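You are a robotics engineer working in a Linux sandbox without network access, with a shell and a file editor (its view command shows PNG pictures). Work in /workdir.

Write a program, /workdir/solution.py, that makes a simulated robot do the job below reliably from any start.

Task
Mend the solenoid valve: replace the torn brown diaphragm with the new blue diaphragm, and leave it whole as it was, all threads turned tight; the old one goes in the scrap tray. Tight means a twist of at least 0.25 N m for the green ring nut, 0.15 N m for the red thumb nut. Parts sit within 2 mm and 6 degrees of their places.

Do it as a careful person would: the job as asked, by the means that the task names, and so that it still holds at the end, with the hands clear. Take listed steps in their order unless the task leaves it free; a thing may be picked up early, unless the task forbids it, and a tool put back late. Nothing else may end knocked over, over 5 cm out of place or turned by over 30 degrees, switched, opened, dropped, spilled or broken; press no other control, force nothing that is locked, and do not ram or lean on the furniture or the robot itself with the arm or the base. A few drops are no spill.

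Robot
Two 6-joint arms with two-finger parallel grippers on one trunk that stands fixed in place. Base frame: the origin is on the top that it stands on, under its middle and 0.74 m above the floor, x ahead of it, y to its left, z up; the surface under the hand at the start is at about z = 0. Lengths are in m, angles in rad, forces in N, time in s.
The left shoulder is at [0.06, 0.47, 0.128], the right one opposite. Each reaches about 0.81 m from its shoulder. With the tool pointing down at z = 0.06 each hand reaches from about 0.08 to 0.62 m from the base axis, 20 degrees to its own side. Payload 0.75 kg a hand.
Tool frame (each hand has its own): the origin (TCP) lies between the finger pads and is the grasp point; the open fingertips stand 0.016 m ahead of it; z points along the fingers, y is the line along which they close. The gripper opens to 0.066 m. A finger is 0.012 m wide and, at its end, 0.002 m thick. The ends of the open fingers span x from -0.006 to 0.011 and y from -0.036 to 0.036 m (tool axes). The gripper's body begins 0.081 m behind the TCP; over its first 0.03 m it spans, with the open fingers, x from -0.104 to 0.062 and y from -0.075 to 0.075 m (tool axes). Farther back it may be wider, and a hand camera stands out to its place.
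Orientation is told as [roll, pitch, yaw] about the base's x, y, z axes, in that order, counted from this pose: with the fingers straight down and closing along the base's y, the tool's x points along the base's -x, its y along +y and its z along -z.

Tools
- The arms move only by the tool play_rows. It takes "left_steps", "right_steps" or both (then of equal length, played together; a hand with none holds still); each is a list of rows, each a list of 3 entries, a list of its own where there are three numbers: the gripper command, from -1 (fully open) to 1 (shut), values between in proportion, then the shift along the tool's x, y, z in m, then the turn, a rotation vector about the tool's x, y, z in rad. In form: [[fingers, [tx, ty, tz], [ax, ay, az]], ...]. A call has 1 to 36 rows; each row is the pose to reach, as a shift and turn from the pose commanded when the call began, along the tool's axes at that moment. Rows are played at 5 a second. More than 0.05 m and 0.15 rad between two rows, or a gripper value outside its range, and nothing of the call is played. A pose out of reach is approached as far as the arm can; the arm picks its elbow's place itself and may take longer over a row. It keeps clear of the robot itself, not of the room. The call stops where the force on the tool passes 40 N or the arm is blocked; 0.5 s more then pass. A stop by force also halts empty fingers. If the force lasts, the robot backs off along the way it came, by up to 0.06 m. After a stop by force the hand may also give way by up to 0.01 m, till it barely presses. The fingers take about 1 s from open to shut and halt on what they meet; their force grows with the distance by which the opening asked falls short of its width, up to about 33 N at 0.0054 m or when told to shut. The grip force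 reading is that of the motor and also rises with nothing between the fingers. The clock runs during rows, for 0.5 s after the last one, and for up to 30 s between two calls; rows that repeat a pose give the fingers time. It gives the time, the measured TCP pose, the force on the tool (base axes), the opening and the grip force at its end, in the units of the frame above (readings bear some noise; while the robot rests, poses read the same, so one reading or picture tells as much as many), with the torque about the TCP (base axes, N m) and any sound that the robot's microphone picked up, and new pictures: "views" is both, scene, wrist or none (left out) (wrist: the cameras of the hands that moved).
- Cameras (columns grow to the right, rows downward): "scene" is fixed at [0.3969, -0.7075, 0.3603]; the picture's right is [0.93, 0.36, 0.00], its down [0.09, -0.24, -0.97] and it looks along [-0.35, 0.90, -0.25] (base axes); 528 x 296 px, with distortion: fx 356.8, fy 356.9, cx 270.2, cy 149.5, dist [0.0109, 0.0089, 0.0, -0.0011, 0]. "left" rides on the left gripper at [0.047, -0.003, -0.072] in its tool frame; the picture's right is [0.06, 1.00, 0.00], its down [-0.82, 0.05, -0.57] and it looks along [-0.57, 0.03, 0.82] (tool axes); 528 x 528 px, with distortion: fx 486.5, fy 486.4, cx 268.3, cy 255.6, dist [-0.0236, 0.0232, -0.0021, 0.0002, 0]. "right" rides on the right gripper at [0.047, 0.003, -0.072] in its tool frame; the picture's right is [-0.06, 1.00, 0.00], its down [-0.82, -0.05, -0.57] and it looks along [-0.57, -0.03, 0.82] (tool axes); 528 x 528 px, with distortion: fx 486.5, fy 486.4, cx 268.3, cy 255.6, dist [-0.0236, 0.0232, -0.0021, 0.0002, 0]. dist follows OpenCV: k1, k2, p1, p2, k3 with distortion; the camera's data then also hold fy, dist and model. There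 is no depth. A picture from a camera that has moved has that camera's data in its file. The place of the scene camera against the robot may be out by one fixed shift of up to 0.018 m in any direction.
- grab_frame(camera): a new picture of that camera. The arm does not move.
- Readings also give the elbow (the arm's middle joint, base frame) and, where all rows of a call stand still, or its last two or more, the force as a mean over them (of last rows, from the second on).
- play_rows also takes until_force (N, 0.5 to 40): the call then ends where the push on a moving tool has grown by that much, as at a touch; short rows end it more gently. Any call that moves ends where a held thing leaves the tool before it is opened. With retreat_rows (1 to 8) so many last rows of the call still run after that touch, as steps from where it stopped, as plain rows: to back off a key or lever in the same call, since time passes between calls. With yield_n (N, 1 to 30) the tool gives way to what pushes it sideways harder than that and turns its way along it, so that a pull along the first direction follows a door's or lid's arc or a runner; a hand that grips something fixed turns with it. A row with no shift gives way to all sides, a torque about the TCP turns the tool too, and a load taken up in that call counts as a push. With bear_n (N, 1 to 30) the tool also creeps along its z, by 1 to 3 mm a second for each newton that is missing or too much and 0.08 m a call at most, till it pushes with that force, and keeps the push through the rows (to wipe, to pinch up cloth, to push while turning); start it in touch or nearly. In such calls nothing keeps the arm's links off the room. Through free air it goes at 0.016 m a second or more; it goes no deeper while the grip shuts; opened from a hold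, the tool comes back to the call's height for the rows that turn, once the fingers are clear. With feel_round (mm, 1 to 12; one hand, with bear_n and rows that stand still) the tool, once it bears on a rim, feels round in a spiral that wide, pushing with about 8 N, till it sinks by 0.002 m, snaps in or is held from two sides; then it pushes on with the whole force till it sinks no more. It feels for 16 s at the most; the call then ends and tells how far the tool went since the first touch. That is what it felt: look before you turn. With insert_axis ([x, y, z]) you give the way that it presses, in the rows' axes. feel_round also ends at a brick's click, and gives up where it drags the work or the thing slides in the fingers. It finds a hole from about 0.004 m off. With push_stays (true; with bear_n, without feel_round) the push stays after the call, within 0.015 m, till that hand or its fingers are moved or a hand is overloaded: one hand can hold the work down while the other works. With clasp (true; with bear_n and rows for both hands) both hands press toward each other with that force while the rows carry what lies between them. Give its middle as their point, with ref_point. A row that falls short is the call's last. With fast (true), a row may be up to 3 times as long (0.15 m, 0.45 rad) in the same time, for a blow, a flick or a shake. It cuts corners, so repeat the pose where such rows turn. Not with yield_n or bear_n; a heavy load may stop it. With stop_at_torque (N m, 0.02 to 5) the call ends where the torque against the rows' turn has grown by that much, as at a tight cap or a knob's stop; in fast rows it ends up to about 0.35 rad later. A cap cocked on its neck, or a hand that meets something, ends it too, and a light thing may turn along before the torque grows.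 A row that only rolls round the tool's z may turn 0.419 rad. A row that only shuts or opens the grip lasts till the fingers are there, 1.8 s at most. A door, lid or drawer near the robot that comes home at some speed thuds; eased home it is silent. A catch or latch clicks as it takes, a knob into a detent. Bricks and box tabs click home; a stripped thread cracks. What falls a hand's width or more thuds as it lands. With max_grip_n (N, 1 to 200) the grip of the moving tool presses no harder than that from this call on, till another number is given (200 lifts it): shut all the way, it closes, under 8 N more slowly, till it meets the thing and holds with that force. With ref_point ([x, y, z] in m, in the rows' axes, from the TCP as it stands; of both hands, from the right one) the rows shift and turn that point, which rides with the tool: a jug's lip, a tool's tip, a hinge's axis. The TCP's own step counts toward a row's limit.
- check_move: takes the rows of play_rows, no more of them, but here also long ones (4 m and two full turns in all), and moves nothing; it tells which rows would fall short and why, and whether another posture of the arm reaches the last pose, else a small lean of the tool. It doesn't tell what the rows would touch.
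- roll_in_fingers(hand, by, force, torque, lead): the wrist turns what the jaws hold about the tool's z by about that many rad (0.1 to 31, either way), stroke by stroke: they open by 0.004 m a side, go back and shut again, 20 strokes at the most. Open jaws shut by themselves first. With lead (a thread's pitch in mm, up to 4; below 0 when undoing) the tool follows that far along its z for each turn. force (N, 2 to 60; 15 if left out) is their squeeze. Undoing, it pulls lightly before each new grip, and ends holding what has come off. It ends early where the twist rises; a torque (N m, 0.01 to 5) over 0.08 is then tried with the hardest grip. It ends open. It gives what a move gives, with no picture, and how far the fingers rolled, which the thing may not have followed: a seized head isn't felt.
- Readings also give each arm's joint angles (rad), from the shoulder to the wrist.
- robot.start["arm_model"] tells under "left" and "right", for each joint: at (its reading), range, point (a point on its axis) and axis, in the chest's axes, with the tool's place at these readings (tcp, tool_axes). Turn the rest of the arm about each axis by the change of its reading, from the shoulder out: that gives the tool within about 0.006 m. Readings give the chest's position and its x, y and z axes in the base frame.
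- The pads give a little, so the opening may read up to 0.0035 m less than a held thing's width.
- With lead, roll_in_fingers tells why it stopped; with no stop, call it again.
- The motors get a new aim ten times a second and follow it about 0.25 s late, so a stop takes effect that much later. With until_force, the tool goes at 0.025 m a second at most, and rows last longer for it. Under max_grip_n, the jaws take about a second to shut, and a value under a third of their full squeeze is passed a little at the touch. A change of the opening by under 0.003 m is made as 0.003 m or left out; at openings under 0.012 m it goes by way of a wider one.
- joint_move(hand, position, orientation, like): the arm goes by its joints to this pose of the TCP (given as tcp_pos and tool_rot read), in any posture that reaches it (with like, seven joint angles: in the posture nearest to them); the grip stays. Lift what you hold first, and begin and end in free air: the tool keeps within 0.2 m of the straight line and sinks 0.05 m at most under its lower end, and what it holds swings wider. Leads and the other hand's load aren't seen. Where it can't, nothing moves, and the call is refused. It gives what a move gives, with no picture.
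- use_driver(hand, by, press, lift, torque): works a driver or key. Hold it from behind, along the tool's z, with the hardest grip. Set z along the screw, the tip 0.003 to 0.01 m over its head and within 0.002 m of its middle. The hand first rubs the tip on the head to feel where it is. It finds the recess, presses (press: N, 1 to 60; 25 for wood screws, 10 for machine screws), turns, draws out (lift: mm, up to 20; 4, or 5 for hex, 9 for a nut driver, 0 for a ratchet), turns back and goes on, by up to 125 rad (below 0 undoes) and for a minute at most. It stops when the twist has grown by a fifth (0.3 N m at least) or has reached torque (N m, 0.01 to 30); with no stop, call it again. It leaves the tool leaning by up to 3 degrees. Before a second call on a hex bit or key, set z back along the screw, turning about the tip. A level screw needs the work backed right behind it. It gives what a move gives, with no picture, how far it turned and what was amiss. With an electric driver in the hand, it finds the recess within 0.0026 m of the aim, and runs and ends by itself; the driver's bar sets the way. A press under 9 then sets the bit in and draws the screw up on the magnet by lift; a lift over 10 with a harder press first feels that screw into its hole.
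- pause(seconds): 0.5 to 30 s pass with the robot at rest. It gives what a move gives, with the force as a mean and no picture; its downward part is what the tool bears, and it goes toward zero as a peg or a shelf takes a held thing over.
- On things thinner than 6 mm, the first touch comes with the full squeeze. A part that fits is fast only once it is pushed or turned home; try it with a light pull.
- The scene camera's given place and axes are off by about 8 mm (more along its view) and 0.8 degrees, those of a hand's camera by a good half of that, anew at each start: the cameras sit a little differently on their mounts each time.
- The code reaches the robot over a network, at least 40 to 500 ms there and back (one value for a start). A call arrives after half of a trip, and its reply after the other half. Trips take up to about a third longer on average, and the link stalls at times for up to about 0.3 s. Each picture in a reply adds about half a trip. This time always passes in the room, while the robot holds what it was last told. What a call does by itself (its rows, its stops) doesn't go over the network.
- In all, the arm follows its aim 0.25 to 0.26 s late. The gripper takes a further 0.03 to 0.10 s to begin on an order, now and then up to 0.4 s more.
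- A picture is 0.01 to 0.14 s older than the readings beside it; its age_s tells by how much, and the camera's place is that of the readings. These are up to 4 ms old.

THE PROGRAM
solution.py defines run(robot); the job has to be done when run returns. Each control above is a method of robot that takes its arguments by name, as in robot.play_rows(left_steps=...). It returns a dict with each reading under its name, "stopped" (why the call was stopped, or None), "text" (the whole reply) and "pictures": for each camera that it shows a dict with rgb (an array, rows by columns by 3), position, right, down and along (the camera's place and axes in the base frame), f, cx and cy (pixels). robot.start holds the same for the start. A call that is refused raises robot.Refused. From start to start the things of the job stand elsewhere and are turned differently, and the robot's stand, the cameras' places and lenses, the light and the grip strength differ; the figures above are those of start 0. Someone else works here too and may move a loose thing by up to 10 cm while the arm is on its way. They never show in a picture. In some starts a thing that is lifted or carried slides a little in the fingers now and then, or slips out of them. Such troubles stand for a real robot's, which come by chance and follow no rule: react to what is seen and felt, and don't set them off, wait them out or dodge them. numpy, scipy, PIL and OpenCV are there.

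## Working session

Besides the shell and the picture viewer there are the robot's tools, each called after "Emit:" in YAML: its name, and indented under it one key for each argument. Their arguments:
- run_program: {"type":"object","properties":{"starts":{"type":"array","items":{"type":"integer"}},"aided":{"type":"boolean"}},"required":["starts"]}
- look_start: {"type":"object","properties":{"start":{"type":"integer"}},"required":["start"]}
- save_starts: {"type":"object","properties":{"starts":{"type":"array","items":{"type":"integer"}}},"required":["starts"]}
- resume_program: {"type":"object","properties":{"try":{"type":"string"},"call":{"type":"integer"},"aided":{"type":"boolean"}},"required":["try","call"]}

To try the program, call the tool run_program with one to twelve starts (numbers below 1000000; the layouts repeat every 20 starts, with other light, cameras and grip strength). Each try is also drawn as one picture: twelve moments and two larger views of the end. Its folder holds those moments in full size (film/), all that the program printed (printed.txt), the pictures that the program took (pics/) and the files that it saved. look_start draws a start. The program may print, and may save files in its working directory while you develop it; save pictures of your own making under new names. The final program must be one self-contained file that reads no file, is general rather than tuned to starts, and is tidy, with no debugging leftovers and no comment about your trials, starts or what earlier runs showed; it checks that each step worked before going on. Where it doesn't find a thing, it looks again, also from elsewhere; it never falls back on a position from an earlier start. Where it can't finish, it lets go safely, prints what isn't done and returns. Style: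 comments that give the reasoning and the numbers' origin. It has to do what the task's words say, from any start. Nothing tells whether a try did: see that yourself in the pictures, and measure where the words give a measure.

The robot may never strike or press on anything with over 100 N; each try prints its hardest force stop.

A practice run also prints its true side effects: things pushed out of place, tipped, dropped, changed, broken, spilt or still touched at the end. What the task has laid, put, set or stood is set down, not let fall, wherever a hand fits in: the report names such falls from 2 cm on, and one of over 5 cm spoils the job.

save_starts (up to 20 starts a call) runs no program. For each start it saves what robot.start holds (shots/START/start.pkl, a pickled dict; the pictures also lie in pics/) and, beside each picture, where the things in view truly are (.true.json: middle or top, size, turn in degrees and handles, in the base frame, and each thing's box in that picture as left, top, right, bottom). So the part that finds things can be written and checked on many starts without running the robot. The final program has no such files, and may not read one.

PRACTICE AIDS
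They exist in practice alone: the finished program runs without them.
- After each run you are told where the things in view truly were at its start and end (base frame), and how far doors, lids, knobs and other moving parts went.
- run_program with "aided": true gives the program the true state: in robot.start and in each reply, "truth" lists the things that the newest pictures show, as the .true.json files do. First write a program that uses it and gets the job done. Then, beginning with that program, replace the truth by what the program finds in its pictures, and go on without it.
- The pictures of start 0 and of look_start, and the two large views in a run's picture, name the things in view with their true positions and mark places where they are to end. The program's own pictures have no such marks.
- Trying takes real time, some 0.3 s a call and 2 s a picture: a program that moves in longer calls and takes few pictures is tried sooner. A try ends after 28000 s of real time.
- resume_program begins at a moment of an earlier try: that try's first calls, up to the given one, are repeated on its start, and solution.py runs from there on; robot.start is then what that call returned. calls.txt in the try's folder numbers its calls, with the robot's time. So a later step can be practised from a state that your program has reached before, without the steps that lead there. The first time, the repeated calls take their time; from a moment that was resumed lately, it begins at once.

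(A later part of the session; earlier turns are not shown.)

```bash
cd /workdir && cat src/e_arm.py src/f_hand.py
```

```text
# ----------------------------------------------------------------------------
# The arms
# ----------------------------------------------------------------------------

# Link sizes, from robot.start["arm_model"].
UPPER_ARM = np.array([59.55, 0.0, 300.0])
FOREARM = 300.0
HAND = 199.7
DOWN = np.diag([-1.0, 1.0, -1.0, 1.0])  # the tool's axes at roll = pitch = yaw = 0
FULL_OPENING = 66.0
OUT_OF_REACH = "out of reach"


def downward(point, yaw):
    return pose(point, (0, 0, yaw)) @ DOWN


class Arm:
    """One arm as its motors know it: readings, commands and the friction between the two."""

    def __init__(self, robot, side):
        self.robot, self.side = robot, side
        model = robot.start["arm_model"][side]
        self.sense = np.sign(model["axis"][0][2])
        self.shoulder = 1000 * (np.array(model["point"][1]) + [0, 0, robot.start["chest position"][2]])
        self.limits = np.delete(model["range"], 2, axis=0) + [0.02, -0.02]
        # The wrist is kept bent and on one side, as it would flip over in going through straight.
        self.limits[3], self.limits[4, 0] = (-2.2, 2.2), 0.1
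        # With the elbow folded any farther, the wrist would meet the shoulder.
        self.limits[2, 1] = 2.75
        self.grip = -1.0
        self.read(robot.start)
        self.aim, self.slack, self.command = self.joints, np.zeros(6), self.reading

    def frames(self, q):
        """The frames of shoulder, elbow, wrist (before and after its pitch) and tool."""
        shoulder = pose(self.shoulder) @ spun(self.sense * q[0]) @ pitched(q[1])
        elbow = shoulder @ pose(UPPER_ARM, (0, q[2], 0))
        wrist = elbow @ pose((0, 0, FOREARM), (0, 0, self.sense * q[3]))
        return shoulder, elbow, wrist, wrist @ pitched(q[4]) @ pose((0, 0, HAND), (0, 0, self.sense * q[5]))

    def forward(self, q):
        return self.frames(q)[-1]

    def backward(self, T):
        """The elbow-up joint angles for a tool pose."""
        wrist = T[:3, 3] - HAND * T[:3, 2] - self.shoulder
        upper, crook = np.linalg.norm(UPPER_ARM), np.arctan2(UPPER_ARM[0], UPPER_ARM[2])
        bend = np.arccos(np.clip((wrist @ wrist - upper ** 2 - FOREARM ** 2) / (2 * upper * FOREARM), -1, 1))
        waist = np.arctan2(wrist[1], wrist[0])
        slope = (np.arctan2(np.hypot(*wrist[:2]), wrist[2])
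                 - np.arctan2(FOREARM * np.sin(bend), upper + FOREARM * np.cos(bend)))
        rest = inverse(spun(waist) @ pitched(slope + bend)) @ T
        roll, pitch = np.arctan2(rest[1, 2], rest[0, 2]), np.arccos(np.clip(rest[2, 2], -1, 1))
        twist = np.arctan2(rest[2, 1], -rest[2, 0])
        return np.array([self.sense * waist, slope - crook, bend + crook, self.sense * roll, pitch,
                         self.sense * twist])

    def levers(self, q):
        """The lever (in m) on which the hand's weight acts at each joint."""
        shoulder, elbow, wrist, tool = self.frames(q)
        weight = apply(tool, (0, 0, -HAND / 2))
        joints = ((shoulder, 1, 1), (elbow, 1, 1), (wrist, 2, self.sense), (wrist, 1, 1))
        return np.r_[0, [sign * F[:3, axis] @ np.cross(UP, weight - F[:3, 3]) for F, axis, sign in joints], 0] / 1000

    def command_for(self, q):
        """The command that brings the readings to `q`.

        A joint sags under the hand's weight, and sticks until its command leads it by some mrad (both from
        stepping each joint to and fro). `slack` tells on which side of that band each joint stands.
        """
        lever = self.levers(q)[1]
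        sag, band = np.array([[0, 2 + 44 * lever, 6, -1, -0.5, 0], [2.2, 44 * lever - 2, 8, 2.2, 4, 3]]) / 1000
        return self.forward(q - sag + band * self.slack)

    def read(self, reply):
        self.reply = reply
        turn = Rotation.from_euler("xyz", reply[self.side + "_tool_rot"]).as_matrix()
        self.reading = pose(1000 * np.array(reply[self.side + "_tcp_pos"]), turn) @ DOWN
        self.joints = self.backward(self.reading)
        self.width = 1000 * reply[self.side + "_width"]
        return reply

    def call(self, control, **arguments):
        """Returns why the call was stopped, cut short or refused, if it was."""
        try:
            reply = self.read(getattr(self.robot, control)(**arguments))
        except self.robot.Refused as refusal:
            return f"refused: {refusal}"
        return reply["stopped"] or (OUT_OF_REACH if OUT_OF_REACH in reply["text"] else None)

    def jump(self, q):
        """Goes by the joints. This is the only call that names an absolute pose."""
        self.aim, self.slack = q, np.clip((q - self.joints) / 0.03, -1, 1)
        self.command = T = self.command_for(q)
        if self.call("joint_move", hand=self.side, position=(T[:3, 3] / 1000).tolist(),
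                     orientation=Rotation.from_matrix((T @ DOWN)[:3, :3]).as_euler("xyz").tolist(),
                     like=np.insert(q, 2, 0.0).tolist()):
            self.aim, self.command = self.joints, self.reading

    def play(self, commands, **options):
        """Plays commanded poses; returns why they were stopped, if they were."""
        for first in range(0, len(commands), 36):
            steps = [to_vector(inverse(self.command) @ T) for T in commands[first:first + 36]]
            rows = [[self.grip, (step[:3] / 1000).tolist(), step[3:].tolist()] for step in steps]
            stopped = self.call("play_rows", **{self.side + "_steps": rows}, **options)
            self.command = commands[first + len(rows) - 1]
            if stopped:
                # Rows count from the commanded pose, and a stop leaves that some mm off the reading.
                self.jump(self.joints)
                return stopped
        return None

    def follow(self, path, **options):
        """Takes the readings along a path of joint angles; an extra first row takes up the slack."""
        path = np.clip(path, *self.limits.T)
        turns = np.diff(np.vstack([self.aim, path]), axis=0)
        commands = []
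        for q, turn in zip([self.aim, *path], [turns[0], 0, *turns[1:]]):
            self.slack = np.clip(self.slack + turn / 0.0012, -1, 1)
            commands.append(self.command_for(q))
        self.aim = path[-1]
        return self.play(commands, **options)

    def roll(self, angle, pace=0.4, **options):
        """Turns the last joint alone, by `pace` rad a row. A positive angle does a thread up."""
        rows = int(np.ceil(abs(angle) / pace))
        self.aim = self.aim + self.sense * angle * np.eye(6)[5]
        return self.play([self.command @ spun(angle * (i + 1) / rows) for i in range(rows)], **options)


# ----------------------------------------------------------------------------
# Where the hands truly are
# ----------------------------------------------------------------------------

class Trouble(Exception):
    """A step did not work."""


class Shot(Picture):
    """A hand camera's picture. It keeps the joint angles, so that it gains from later calibration."""

    def __init__(self, hand):
        super().__init__(hand.arm.robot.grab_frame(camera=hand.side)["pictures"][hand.side], hand.gains)
        self.hand, self.joints, self.fingers = hand, hand.arm.joints, make_fingers(hand.arm.width)

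    def tool(self):
        return self.hand.pose_at(self.joints, self.hand.errors)

    def view(self, others=()):
        return self, self.hand.camera_at(self.joints, self.hand.errors), [(self.fingers, self.tool()), *others]


class Hand:
    """An arm with its camera, as it truly stands. `errors` is its share of the calibration's state."""

    # Joint offsets (up to 3 degrees); joint sag per m of lever; what these two leave unexplained at the
    # tool (about 1 mm and 0.2 degrees, changing slowly with the posture); and the camera's shift and turn.
    SPREAD = np.r_[[0.03] * 6, 0.02, 0.06, 0.03, 0.06, [0.8] * 3, [0.004] * 3, [0.3] * 3, [0.006] * 3]
    USUAL = np.r_[[0] * 6, 0, 0.03, 0, -0.08, [0] * 12]

    def __init__(self, robot, side, errors):
        self.side, self.errors, self.arm = side, errors, Arm(robot, side)
        self.facing = -np.sign(self.arm.shoulder[1]) * np.pi / 2
        self.gains, self.last_look = 1.0, self.arm.reading
        self.held, self.in_hand = None, None
        # The fingers are in every picture, and show how the camera really sits on its mount.
        picture = Picture(robot.start["pictures"][side])
        mount = inverse(self.arm.reading) @ picture.told_pose
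        fit = fit_shape(make_fingers(self.arm.width), np.eye(4), [4, 3, 5, 0.004, 0.004, 0.004],
                        [(picture, mount, [])], (70, 30, 12, 4))
        self.mount = inverse(fit.pose) @ mount

    def bend(self, q, errors):
        return errors[:6] + np.r_[0, errors[6:10], 0] * self.arm.levers(q)

    def pose_at(self, q, errors):
        T = self.arm.forward(q + self.bend(q, errors))
        return pose(T[:3, 3]) @ from_vector(errors[10:16]) @ pose(turn=T[:3, :3])

    def camera_at(self, q, errors):
        return self.pose_at(q, errors) @ from_vector(errors[16:]) @ self.mount

    def pose(self):
        return self.pose_at(self.arm.joints, self.errors)

    def aim(self):
        return self.pose_at(self.arm.aim, self.errors)

    def hang(self):
        """How far the fingertips, or what they hold, stand out beyond the TCP."""
        return max(16, apply(self.in_hand, self.held.shape.points)[:, 2].max()) if self.held else 16

    def askew(self):
        """Whether the held part leans too much to be set upright by leaning the hand."""
        return lean(DOWN @ self.in_hand) > 25 * DEG

    def joints_for(self, T):
        q = self.arm.backward(pose(T[:3, 3] - self.errors[10:13], -self.errors[13:16]) @ pose(turn=T[:3, :3]))
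        return q - self.bend(q - self.bend(q, self.errors), self.errors)

    def reserve(self, T):
        """By how many mm the arm could stretch beyond a pose; a joint near its limit counts 200 mm a rad."""
        q = self.joints_for(T)
        stretch = np.linalg.norm(apply(T, (0, 0, -HAND)) - self.arm.shoulder)
        play = np.minimum(q - self.arm.limits[:, 0], self.arm.limits[:, 1] - q).min()
        return min(np.linalg.norm(UPPER_ARM) + FOREARM - stretch, 200 * play)

    def viewing(self, point, distance, yaw, elevation):
        """The tool pose from which the camera looks at a point. Fingers down, it looks 55 degrees down."""
        T = spun(yaw) @ pitched(elevation - 55 * DEG) @ DOWN
        return pose(point - apply(T @ self.mount, (0, 0, distance))) @ T

    def overlook(self, out, swing, elevation):
        """A pose above everything on the table, with the camera `out` from the shoulder, swung inward."""
        yaw = np.sign(self.facing) * swing * DEG
        point = np.r_[self.arm.shoulder[:2] + out * np.array([np.cos(yaw), np.sin(yaw)]), 390]
        return self.viewing(point, 0, yaw, elevation * DEG)

    def check(self, stopped):
        """Raises Trouble if a move was stopped or the held part is gone."""
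        if self.held and self.arm.width < 1.5:
            part, self.held = self.held, None
            raise Trouble(f"the {part.name} slipped out of the fingers")
        if stopped:
            raise Trouble(stopped)

    def move(self, *goals, speed=150.0):
        """Goes straight from goal to goal at `speed` mm/s, easing in and out."""
        stops = [self.aim(), *goals]
        legs = [to_vector(inverse(a) @ b) for a, b in zip(stops, goals)]
        # Rows last 0.2 s; a turn of 0.12 rad counts as much as a row's way.
        ends = np.cumsum([0] + [max(np.linalg.norm(leg[:3]) / (0.2 * speed), np.linalg.norm(leg[3:]) / 0.12, 1e-3)
                                for leg in legs])
        rows = int(np.ceil(ends[-1])) + (2 if speed > 30 else 0)
        pace = np.clip(np.minimum(np.arange(rows) + 1.5, rows - np.arange(rows) - 0.4) / 2.5, min(30 / speed, 1), 1)
        path = []
        for at in np.cumsum(pace) / pace.sum() * ends[-1]:
            i = min(np.searchsorted(ends, at) - 1, len(legs) - 1)
            path.append(self.joints_for(blend(stops[i], goals[i], (at - ends[i]) / (ends[i + 1] - ends[i]))))
        stopped = self.arm.follow(path, fast=True)
        # A row that fell short on the way does no harm if the last one was reached.
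        self.check(None if stopped == OUT_OF_REACH and np.linalg.norm(self.miss(goals[-1])) < 8 else stopped)

    def shift(self, by, speed=20.0):
        self.move(pose(by) @ self.aim(), speed=speed)

    def miss(self, goal):
        return self.pose()[:3, 3] - goal[:3, 3]

    def settle(self, goal, within=0.8):
        """Comes down on `goal` in stages, each of which takes out part of the miss before it.

        Joints that keep turning one way have no slack, so this mostly ends within a mm; if not, it starts anew.
        """
        for attempt in range(3):
            if self.aim()[2, 3] < goal[2, 3] + 29 or apart(self.aim(), goal) > 2:
                self.move(raised(30) @ goal, speed=60.0)
            bias = np.zeros(3)
            for height, speed, gain in ((16, 50.0, 0.8), (8, 25.0, 0.6), (4, 25.0, 0.6), (0, 25.0, 0)):
                self.move(pose(bias + height * UP) @ goal, speed=speed)
                miss = self.miss(raised(height) @ goal)
                if miss[2] > 6 + height / 3:
                    raise Trouble("something is in the way")
                bias -= gain * miss
            if max(np.hypot(*miss[:2]), abs(miss[2]) / 2) < within * (1 + attempt / 2):
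                return
        if abs(miss).max() > 3:
            raise Trouble("the hand did not get to its place")

    def centre(self, goal):
        """Nudges the hand toward `goal`, where there is no room to settle from above."""
        for _ in range(5):
            miss = self.miss(goal)
            if np.hypot(*miss[:2]) < 0.8 and abs(miss[2]) < 1.5:
                break
            if abs(miss).max() > 9:
                raise Trouble("something is in the way")
            self.shift(-0.7 * np.clip(miss, -4, 4))

    def open_to(self, width, force=200):
        """Sets the opening, and the most that the grip may press; 200 N stands for no limit."""
        self.arm.grip = float(np.clip(1 - 2 * width / FULL_OPENING, -1, 1))
        self.arm.play([self.arm.command] * (2 if force == 200 else 6), max_grip_n=force)
```

```bash
cd /workdir && cat src/g_world.py; cat mk; cat mkd; cat mka; cat sm; cat tv
```

```text
# ----------------------------------------------------------------------------
# Where the things are
# ----------------------------------------------------------------------------

CELL = 5
GROUND = np.stack(np.meshgrid(np.arange(-200, 700, CELL), np.arange(-600, 600, CELL), 0.0, indexing="ij"), -1)[:, :, 0]


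class World:
    """Where things are. A Kalman filter joins all views of the valve into its place and the arms' errors."""

    def __init__(self, robot):
        self.state = np.r_[0.0, 0.0, 0.0, Hand.USUAL, Hand.USUAL]
        self.covariance = np.diag(np.r_[50.0, 50.0, 0.2, Hand.SPREAD, Hand.SPREAD] ** 2)
        self.slots = {"left": slice(3, 25), "right": slice(25, 47)}
        self.hands = [Hand(robot, side, self.state[slot]) for side, slot in self.slots.items()]
        self.bench, self.tray, self.ring, self.head = make_bench(), make_tray(), make_ring(), make_head()
        self.spring, self.plate = make_spring(), make_plate()
        self.old, self.new = make_diaphragm("torn brown diaphragm", "brown"), make_diaphragm("new blue diaphragm", "blue")
        self.things = [self.tray, self.ring, self.head, self.spring, self.plate, self.old, self.new]
        self.stack = [self.new, self.plate, self.spring, self.head]
        for part in (self.ring, self.head, self.spring, self.plate, self.old):
            part.place = raised(part.seat)
        self.bare = np.zeros(GROUND.shape[:2], bool)
        self.room = np.full(self.bare.shape, np.inf)

    def valve(self, state=None):
        x, y, yaw = (self.state if state is None else state)[:3]
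        return pose((x, y, 0), (0, 0, yaw))

    def pose_of(self, thing):
        return self.valve() @ thing.place

    def note(self, thing, T):
        thing.place = inverse(self.valve()) @ T

    def slide_ring(self, part, height):
        """Once undone, the ring nut rides on the head, this high over its foot, and counts to its shape."""
        if part is self.head:
            part.shape = joined([(make_head().shape, np.eye(4)), (self.ring.shape, raised(height))])

    def rest(self, thing, T):
        """Notes where a thing has come to rest. The ring nut sinks to the head's foot only on a flat floor."""
        self.note(thing, T)
        self.slide_ring(thing, 4 if T[2, 3] > 20 else 0)

    def placed(self, but=()):
        return [thing for thing in self.things if thing.place is not None and thing not in but]

    def scene(self, shot, but=()):
        """The shapes that may show in a shot, the bench first."""
        held = [(shot.hand.held.shape, shot.tool() @ shot.hand.in_hand)] if shot.hand.held not in (None, *but) else []
        return [(self.bench, self.valve()), *held, *((thing.shape, self.pose_of(thing)) for thing in self.placed(but))]

    def calibrate(self, shot, shape=None, found_at=None):
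        """Fits the bench in a shot and corrects the state by it. Tells whether the bench showed.

        At first sight, `shape` is the whole valve and `found_at` the pose that a search gave for it.
        """
        hand, slot = shot.hand, self.slots[shot.hand.side]
        # The tool's unexplained error is forgotten over some 400 mm or 1.5 rad of travel.
        local, reading = slot.start + np.arange(10, 16), hand.arm.forward(shot.joints)
        moved, hand.last_look = to_vector(inverse(hand.last_look) @ reading), reading
        kept = np.exp(-np.linalg.norm(moved[:3]) / 400 - np.linalg.norm(moved[3:]) / 1.5 - 0.01)
        self.state[local] *= kept
        self.covariance[local] *= kept
        self.covariance[:, local] *= kept
        self.covariance[local, local] += (1 - kept ** 2) * Hand.SPREAD[10:16] ** 2

        def seen(state):
            return inverse(hand.camera_at(shot.joints, state[slot])) @ self.valve(state)

        back = inverse(seen(self.state))
        H = np.zeros((6, len(self.state)))
        for i in np.r_[0:3, slot]:
            H[:, i] = to_vector(back @ seen(self.state + 1e-5 * np.eye(len(self.state))[i])) / 1e-5
        spread = H @ self.covariance @ H.T
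        vague = np.trace(spread[:3, :3]) > 3 ** 2 and shape is None
        # From afar an edge merges with the shadow beside it, so views from beyond 200 mm count less.
        weight = min(200 / np.linalg.norm(back[:3, 3]), 1) ** 3
        fit = fit_shape(shape or self.bench, self.valve(), spread / weight,
                        [shot.view([] if shape else self.scene(shot)[1:])], (30, 12, 4) if vague else (6, 4), found_at)
        if not (fit.good(0.6, 100) if vague else fit.good(0.55, 40)):
            return False
        gain = self.covariance @ H.T @ np.linalg.inv(spread)
        self.state += gain @ to_vector(inverse(self.valve()) @ fit.pose)
        self.covariance -= gain @ (spread - np.linalg.inv(np.linalg.inv(spread) + weight * fit.information)) @ gain.T
        return True

    def measure(self, thing, shots, across, up, tilt, score=0.45):
        """Fits a thing near its known place, which may be off by so much. Tells whether it is there."""
        guess = self.pose_of(thing)
        fit = fit_shape(thing.shape, guess, level_spread(guess, across, up, tilt, 0.05),
                        [shot.view(self.scene(shot, [thing])) for shot in shots],
                        (30, 12, 4) if across > 2 else (16, 4) if up > 1 else (6, 4))
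        if fit.good(score, 15):
            self.note(thing, fit.pose)
        return fit.good(score, 15)

    def off_board(self, points):
        """The distance of points from the board."""
        return np.linalg.norm(np.maximum(abs(apply(inverse(self.valve()), points)[..., :2]) - [140, 50], 0), axis=-1)

    def gap(self, points, but=()):
        """The distance of points from the board and from all known things."""
        return np.min([self.off_board(points), *(np.linalg.norm(points[..., :2] - self.pose_of(thing)[:2, 3], axis=-1)
                                                 - thing.radius for thing in self.placed(but))], 0)

    def chart(self, shots):
        """Maps the bare table. `room` is the distance to anything else that is unknown, and so may be tall."""
        for shot in shots:
            canvas = Canvas(shot.view())
            bare = (likeness(canvas.tones, STUFF["table"]) > 0.25) & (canvas.stuff == STUFF["table"])
            pixels = shot.project(apply(inverse(canvas.camera), GROUND))
            self.bare |= cv2.remap(cv2.blur(bare.astype(np.float32), (3, 3)), (pixels.astype(np.float32) - 1) / 3, None,
                                   cv2.INTER_LINEAR) > 0.8
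        # Known things hide some 20 mm of table around them, and specks under 25 mm are noise.
        unknown = cv2.morphologyEx((~self.bare & (self.gap(GROUND) > 20)).astype(np.uint8), cv2.MORPH_OPEN, np.ones((5, 5)))
        self.room = CELL * cv2.distanceTransform(1 - unknown, cv2.DIST_L2, 5)

    def room_at(self, points):
        cells = np.clip(np.rint((points[..., :2] - GROUND[0, 0, :2]) / CELL).astype(int), 0, np.array(self.room.shape) - 1)
        return self.room[cells[..., 0], cells[..., 1]]

    def elbow_room(self, T):
        """How far the gripper stays from unknown things; discs cover its rail, its back, its camera and the wrist."""
        discs = apply(T, [(0, 0, -81), (-70, 0, -81), (47, 0, -81), (0, 0, -HAND)])
        return (self.room_at(discs) - [75, 35, 25, 45]).min()

    def buried(self, points, but):
        """How many of the points lie inside or under known things, found by casting rays from far above."""
        eye = points.mean(0) + 5000 * UP
        scene = [(self.bench, self.valve()), *((thing.shape, self.pose_of(thing)) for thing in self.placed(but))]
        return (cast([(shape, pose(-eye) @ T) for shape, T in scene], points - eye)[0] < 1).sum()

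    def on_valve(self, part):
        return part.place is not None and np.hypot(*part.place[:2, 3]) < 10

    def in_tray(self, point):
        return self.tray.place is not None and abs(apply(inverse(self.pose_of(self.tray)), point)[:2]).max() < 50

    def floor(self, point):
        """The height on which something would lie at a point."""
        return 4.0 if self.in_tray(point) else 12.0 if self.off_board(point) == 0 else 0.0

    def spot(self, thing, shot):
        """The pose of a thing anywhere in a shot, standing, leaning or fallen, or None."""
        canvas = Canvas(shot.view(self.scene(shot, [thing])))
        if thing is self.spring:
            return canvas.search_spring(self.floor)
        self.slide_ring(thing, 0)
        fits = [canvas.search(thing, self.floor)]
        if fits[0] and fits[0].good(0.78):
            return fits[0].pose
        fits.append(canvas.search(thing, self.floor, [pitched(18 * DEG)], 0.08))
        if thing is self.head:
            # On a fallen head the ring nut may hang anywhere.
            thing.shape = make_head().shape
            canvas.ignore(self.ring.colour)
        fits.append(canvas.search(thing, self.floor, thing.fallen, 0.08))
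        return max((fit for fit in fits if fit), key=lambda fit: fit.score).pose if any(fits) else None


#!/bin/bash
# mk            -> traced whole run;  mk run state step [last] -> resume
cd /workdir
if [ -z "$1" ]; then cat src/*.py dev/trace.py dev/main.py > solution.py
else cat src/*.py dev/trace.py > solution.py; cat >> solution.py <<F
def run(robot):
    def body(r):
        J=load(r,'$(ls -d /workdir/runs/$1* | head -1)',$2)
        for _,step,*a in J.steps()[$3:$4]: assert J.persist(step,a,${TRIES:-6})
    traced(robot,body)
F
fi
python3 -m py_compile solution.py
if [ -n "$1" ]; then d=$(ls -d runs/$1* | head -1); echo "try=$d call=$(( $(tail -1 $d/calls.txt | grep -o '[0-9]*' | head -1) - $(grep ^END $d/trace.txt | cut -d' ' -f2) + $2 ))"; fi
#!/bin/bash
# mkd run state first last 'DROPS'
cd /workdir; ./mk $1 $2 $3 $4; cat dev/drop.py >> solution.py; echo "add_drops($5)" >> solution.py
#!/bin/bash
# mka script run state [seed]
cd /workdir; ./mk $2 $3 0; cat src/*.py dev/trace.py dev/$1.py > solution.py; echo "RUN='$(ls -d /workdir/runs/$2*|head -1)'; STATE=$3; SEED=${4:-0}" >> solution.py
#!/bin/bash
# one summary per run
for d in /workdir/runs/$1*; do echo "## $(basename $d)"; grep "PRINT\|STOPPED\|TEXT\|END\|found\|False\|Error\|Trouble" $d/trace.txt | grep -v "torque grew\|raise \|PRINT tight\|valve head False #[0-9]* 0.[234]" | sed 's/; the commanded pose.*//' | cut -c1-${W:-150} | head -${N:-12}; done
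#!/bin/bash
grep -v "  cal\| settle\| regard\|TEXT\|== pick\|== insert\|== find\|^  \|^$" /workdir/runs/$1*/trace.txt | sed 's/(the readings are.*//; s/ cpu.*//' | cut -c1-${W:-160} | tail -n +${2:-1} | head -${N:-50}
```

```bash
cd /workdir && sed -n 255,335p src/h_job.py; cat dev/trace.py dev/main.py dev/ed.py
```

```text
            hand.shift((0, 0, -step))
            if hand.miss(goal)[2] > max(height + 3.5, 2.5):
                return False
        return True

    def release(self):
        hand = self.hand
        part, hand.held = hand.held, None
        if not hand.askew():
            self.world.rest(part, hand.pose() @ hand.in_hand)
        # With the push still on, the fingertips would drop onto the part's flange and drag it aside.
        hand.arm.play([raised(2.5) @ hand.arm.command])
        hand.open_to(hand.arm.width + 16)
        hand.shift(-45 * hand.aim()[:3, 2], 60.0)
        hand.open_to(FULL_OPENING)

    def set_down(self, foot):
        self.travel(raised(36) @ self.holding_at(foot))
        self.regard()
        self.hand.move(raised(7) @ self.holding_at(foot), speed=50.0)
        self.press(self.holding_at(foot))
        if self.hand.miss(self.holding_at(foot))[2] > 6:
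            self.world.bare &= np.linalg.norm(GROUND - foot, axis=-1) > 70
            raise Trouble("the place is not free")
        self.release()

    def free_place(self, hands, space=60):
        """A bare spot near the valve, which these hands reach, with `space` for the open fingers around it."""
        world = self.world
        far = np.max([np.linalg.norm(GROUND[..., :2] - hand.arm.shoulder[:2], axis=-1) for hand in hands], 0)
        close = np.min([np.linalg.norm(GROUND[..., :2] - hand.arm.shoulder[:2], axis=-1) for hand in hands], 0)
        room = np.minimum(world.room, world.room_at(0.7 * GROUND + 0.3 * world.valve()[:3, 3]) + space / 6)
        lacks = (space + 50 - room, space - world.gap(GROUND), far - 490, 230 - close)
        cost = np.linalg.norm(GROUND - world.valve()[:3, 3], axis=-1) + 8 * np.maximum(lacks, 0).sum(0)
        return GROUND.reshape(-1, 3)[np.where(world.bare, cost, np.inf).argmin()]

    def let_go(self):
        """Backs off upward; what the hand holds is set down on the table."""
        hand = self.hand
        if not hand.held:
            hand.open_to(max(hand.arm.width + 16, 40))
        hand.shift((0, 0, np.clip(self.level() - hand.aim()[2, 3], 1, 60)), 50.0)
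        if hand.held:
            self.set_down(self.free_place([hand]))
        hand.open_to(FULL_OPENING)

    def straddle_fallen(self, part, height, leans, opening):
        """Brings the open fingers around a fallen part, `height` along its axis.

        The hand leans by the first (side, angle) of `leans` that has room, which is returned.
        """
        world, T = self.world, self.world.pose_of(part)
        point, tilt = apply(T, (0, 0, height)), lean(T)
        yaws = [np.arctan2(T[1, 2], T[0, 2])] if tilt < 165 * DEG else np.arange(0, 360, 30) * DEG
        grips = []
        for hand, yaw, (side, angle), bank in product(world.hands, yaws, leans, (0, -25 * DEG, 25 * DEG)):
            above, goal = leaning(point + 70 * UP, yaw, side, 0, tilt, bank), leaning(point, yaw, side, angle, tilt, bank)
            cost = (max(self.drawback(hand, above, part), self.drawback(hand, goal, part)) - 0.01 * hand.reserve(goal)
                    + (hand is not self.hand) + 3 * leans.index((side, angle)) + 10 * abs(bank))
            grips.append((cost, hand, above, goal, side, angle))
        cost, hand, above, goal, side, angle = min(grips, key=lambda grip: grip[0])
        if cost > 60:
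            raise Trouble(f"the {part.name} lies where no hand gets at it")
        self.use(hand)
        self.travel(above)
        hand.open_to(opening)
        part.place = None
        too_deep = max(world.floor(point) + 1.5 - lowest(goal, make_fingers(opening).points), 0)
        hand.settle(goal @ raised(too_deep / goal[2, 2]), 1.5)
        return side, angle

    def lift_fallen(self, part, T):
        """Lifts a part that was gripped lying at `T` straight up, and brings the fingers upright."""
        hand, here = self.hand, self.hand.aim()
        hand.held, hand.in_hand = part, inverse(hand.pose()) @ T
        hand.move(raised(30) @ here, downward(here[:3, 3] + 80 * UP, heading(here @ DOWN)), speed=40.0)

    def swing_up(self, head):
        """Lifts the fallen head by its thumb nut. Held with 3 N, it hangs within 12 degrees of upright."""
        # Lying at 112 degrees, the coil overhangs the thumb nut; upright fingers clear it at the nut's very top.
        T, angle = self.world.pose_of(head), max(lean(head.place) - 112 * DEG, 0)
import pickle,os,time,traceback,sys
np.set_printoptions(precision=2,suppress=True,linewidth=220)
TR=open('trace.txt','w')
def tr(*a): print(*a,file=TR,flush=True)
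_print=print
def print(*a,**k):
    if 'file' in k: return _print(*a,**k)
    tr('PRINT',*a)
class Log:
    def __init__(s,robot):
        s.r=robot; s.start=robot.start; s.Refused=robot.Refused; s.f=open('log.pkl','wb'); s.n=0; s.last=robot.start; s.t=0
        pickle.dump(('start',{},robot.start),s.f); s.f.flush()
    def __getattr__(s,name):
        if name.startswith('__'): raise AttributeError(name)
        def f(**k):
            o=getattr(s.r,name)(**k)
            s.n+=1; s.last=o; s.t=o.get('time_s',s.t)
            pickle.dump((name,k,o),s.f); s.f.flush()
            if o.get('stopped'): tr('STOPPED',s.n,o['stopped'])
            extra=[l for l in o['text'].split('\n') if not l.startswith(('time_s','left_','right_','chest','taken','pictures','left joints','right joints','stops so','stopped'))]
            if extra: tr('TEXT',s.n,extra)
            return o
        return f
TN={'valve head':'bonnet','spring':'spring'}
def true_of(name):
    for t in LOG.last.get('truth',[]):
        if TN.get(name,name) in t['name'] and t.get('centre') is not None:
            return 'TRUE %d %d foot %d yaw %d tilt %s'%(round(t['centre'][0]*1e3),round(t['centre'][1]*1e3),round(t['foot_top_z'][0]*1e3),t['yaw'],t.get('tilt'))
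    return ''
def ps(T): return '%.1f %.1f %.1f yaw %.0f lean %.1f'%(*T[:3,3],heading(T)/DEG,lean(T)/DEG)
FITS=open('fits.pkl','wb'); LASTFIT=[None]; NFIT=[0]
def install():
    g=globals(); fs=fit_shape
    def plain(s): return s.__dict__
    def logged(shape,guess,spread,views,reaches,start=None):
        f=fs(shape,guess,spread,views,reaches,start)
        if reaches[0]==40: LASTFIT[1:]=[f.score]
        if reaches[0]!=40 or f.score>LASTFIT[0][0].score+0.2: LASTFIT[0]=(f,shape,guess,spread,views,reaches)
        return f
    g['fit_shape']=logged
    ids={}
    def ref(s):
        if id(s) not in ids: ids[id(s)]=(len(ids),s); pickle.dump(('shape',ids[id(s)][0],plain(s)),FITS)
        return ids[id(s)][0]
    def keep(tag):
        f,shape,guess,spread,views,reaches=LASTFIT[0]; NFIT[0]+=1
        pickle.dump(('fit',NFIT[0],dict(tag=tag,shape=ref(shape),guess=guess,spread=spread,reaches=reaches,pose=f.pose,score=f.score,views=[(p.n,p.hand.side,p.hand.gains,c,[(ref(s),T) for s,T in o]) for p,c,o in views])),FITS); FITS.flush()
        return '#%d %.2f/%d'%(NFIT[0],f.score,f.count)
    si=Shot.__init__
    def init(s,hand): si(s,hand); s.n=LOG.n
    Shot.__init__=init
    def after(cls,name,fn,before=None):
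        o=getattr(cls,name,None)
        if o is None: return
        def w(self,*a,**k):
            if before: before(self,*a,**k)
            r=o(self,*a,**k)
            if fn: fn(self,r,*a,**k)
            return r
        setattr(cls,name,w)
    def cal(W,r,shot,*a):
        f,_,guess=LASTFIT[0][:3]
        if f.count>=40: d=to_vector(inverse(guess)@f.pose); tr(LOG.n,'  cal',shot.hand.side,'' if r else 'REJ',keep('cal'),d[:3].round(1),(d[3:]/DEG).round(1),'valve',W.state[:2].round(1))
    after(World,'calibrate',cal)
    def rel(W,T): return ps(pose(V0[:3,3],(0,0,heading(V0)))@inverse(W.valve())@T)
    after(World,'measure',lambda W,r,t,*a,**k:tr(LOG.n,' measure',t.name,r,keep(t.name),rel(W,LASTFIT[0][0].pose),true_of(t.name)))
    after(Handling,'regard',lambda J,r:J.hand.held and tr(LOG.n,' regard',keep('held'),J.hand.in_hand[:3,3].round(1),(J.hand.in_hand[:2,2]/DEG).round(1),'w %.1f'%J.hand.arm.width,rel(J.world,J.hand.pose()@J.hand.in_hand),true_of(J.hand.held.name),r,'%.2f'%LASTFIT[1]))
    after(Handling,'press',lambda J,r,goal,*a,**k:tr(LOG.n,' press',r,J.hand.miss(goal).round(1),J.hand.arm.reply[J.hand.side+'_ft_force'],true_of(J.hand.held.name)))
    after(Handling,'find',lambda J,r,t,*a,**k:tr(LOG.n,' found',t.name,rel(J.world,J.world.pose_of(t)),true_of(t.name)))
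    after(Hand,'settle',lambda h,r,goal,*a,**k:tr(LOG.n,' settle',h.miss(goal).round(1)))
    def mark(name):
        def f(J,*a,**k):
            tr(LOG.n,'==',name,*[getattr(x,'name',x) for x in a if not callable(x)],'t',LOG.t,J.hand and J.hand.side,'cpu %.0f'%time.process_time())
            if name not in ('pick','set_down','find','insert'): save(J,'s%d'%LOG.n)
        return f
    for n in ('undo_ring','park','scrap','fit_in','do_up_ring','do_up_thumb_nut','pick','set_down','find','insert','swing_up','tip_up'): after(Job,n,None,mark(n))
def save(J,name):
    W=J.world
    d=dict(state=W.state,cov=W.covariance,bare=W.bare,room=W.room,hand=J.hand and J.hand.side,order=[h.side for h in getattr(J,'hands',[])],places=[t.place for t in W.things],
      hands=[dict(mount=h.mount,last_look=h.last_look,gains=h.gains,in_hand=h.in_hand,held=h.held and W.things.index(h.held),arm={k:v for k,v in h.arm.__dict__.items() if k not in('robot','reply')}) for h in W.hands])
    pickle.dump(d,open('st_'+name+'.pkl','wb'))
def load(robot,run,n):
    global V0
    import glob
    for f in sorted(glob.glob('/workdir/runs/*_'+run.split('_')[-1]+'/log.pkl'))[::-1]:
        robot.start=pickle.load(open(f,'rb'))[2]
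        if robot.start['time_s']==0: break
    setv0(robot.start); J=Job(robot); W=J.world; d=pickle.load(open(run+'/st_s%d.pkl'%n,'rb'))
    W.state[:]=d['state']; W.covariance=d['cov']; W.bare=d['bare']; W.room=d['room']; H={h.side:h for h in W.hands}; J.hand=H.get(d['hand']); J.hands=[H[s] for s in d['order']]
    for t,p in zip(W.things,d['places']): t.place=p
    for h,e in zip(W.hands,d['hands']):
        h.arm.__dict__.update(e.pop('arm')); h.__dict__.update(e); h.held=W.things[e['held']] if e['held'] else None
    if W.ring.place is None: W.slide_ring(W.head,-5 if W.head.place is None else 4 if W.head.place[2,3]>50 else 0)
    return J
V0=np.eye(4)
def setv0(start):
    global V0
    for t in start.get('truth',[]):
        if 'ring' in t['name'] and 'green' in t['name']: V0=pose((t['centre'][0]*1e3,t['centre'][1]*1e3,0),(0,0,t['yaw']*DEG))
def traced(robot,body):
    global LOG
    LOG=Log(robot); setv0(robot.start); install()
    try: body(LOG)
    except Exception as e: tr(traceback.format_exc()); _print('FAILED',LOG.n,repr(e))
    tr('END',LOG.n,LOG.t,'cpu %.0f'%time.process_time())
def run(robot): traced(robot,lambda r:Job(r).run())
def sub(f,a,b):
    f='/workdir/src/'+f if '/' not in f else f
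    s=open(f).read(); assert s.count(a)==1,(f,s.count(a),a); open(f,'w').write(s.replace(a,b))
def between(f,a,b,new):
    f='/workdir/src/'+f if '/' not in f else f
    s=open(f).read(); i=s.index(a); j=s.index(b,i+1) if b else len(s); open(f,'w').write(s[:i]+new+s[j:])
```

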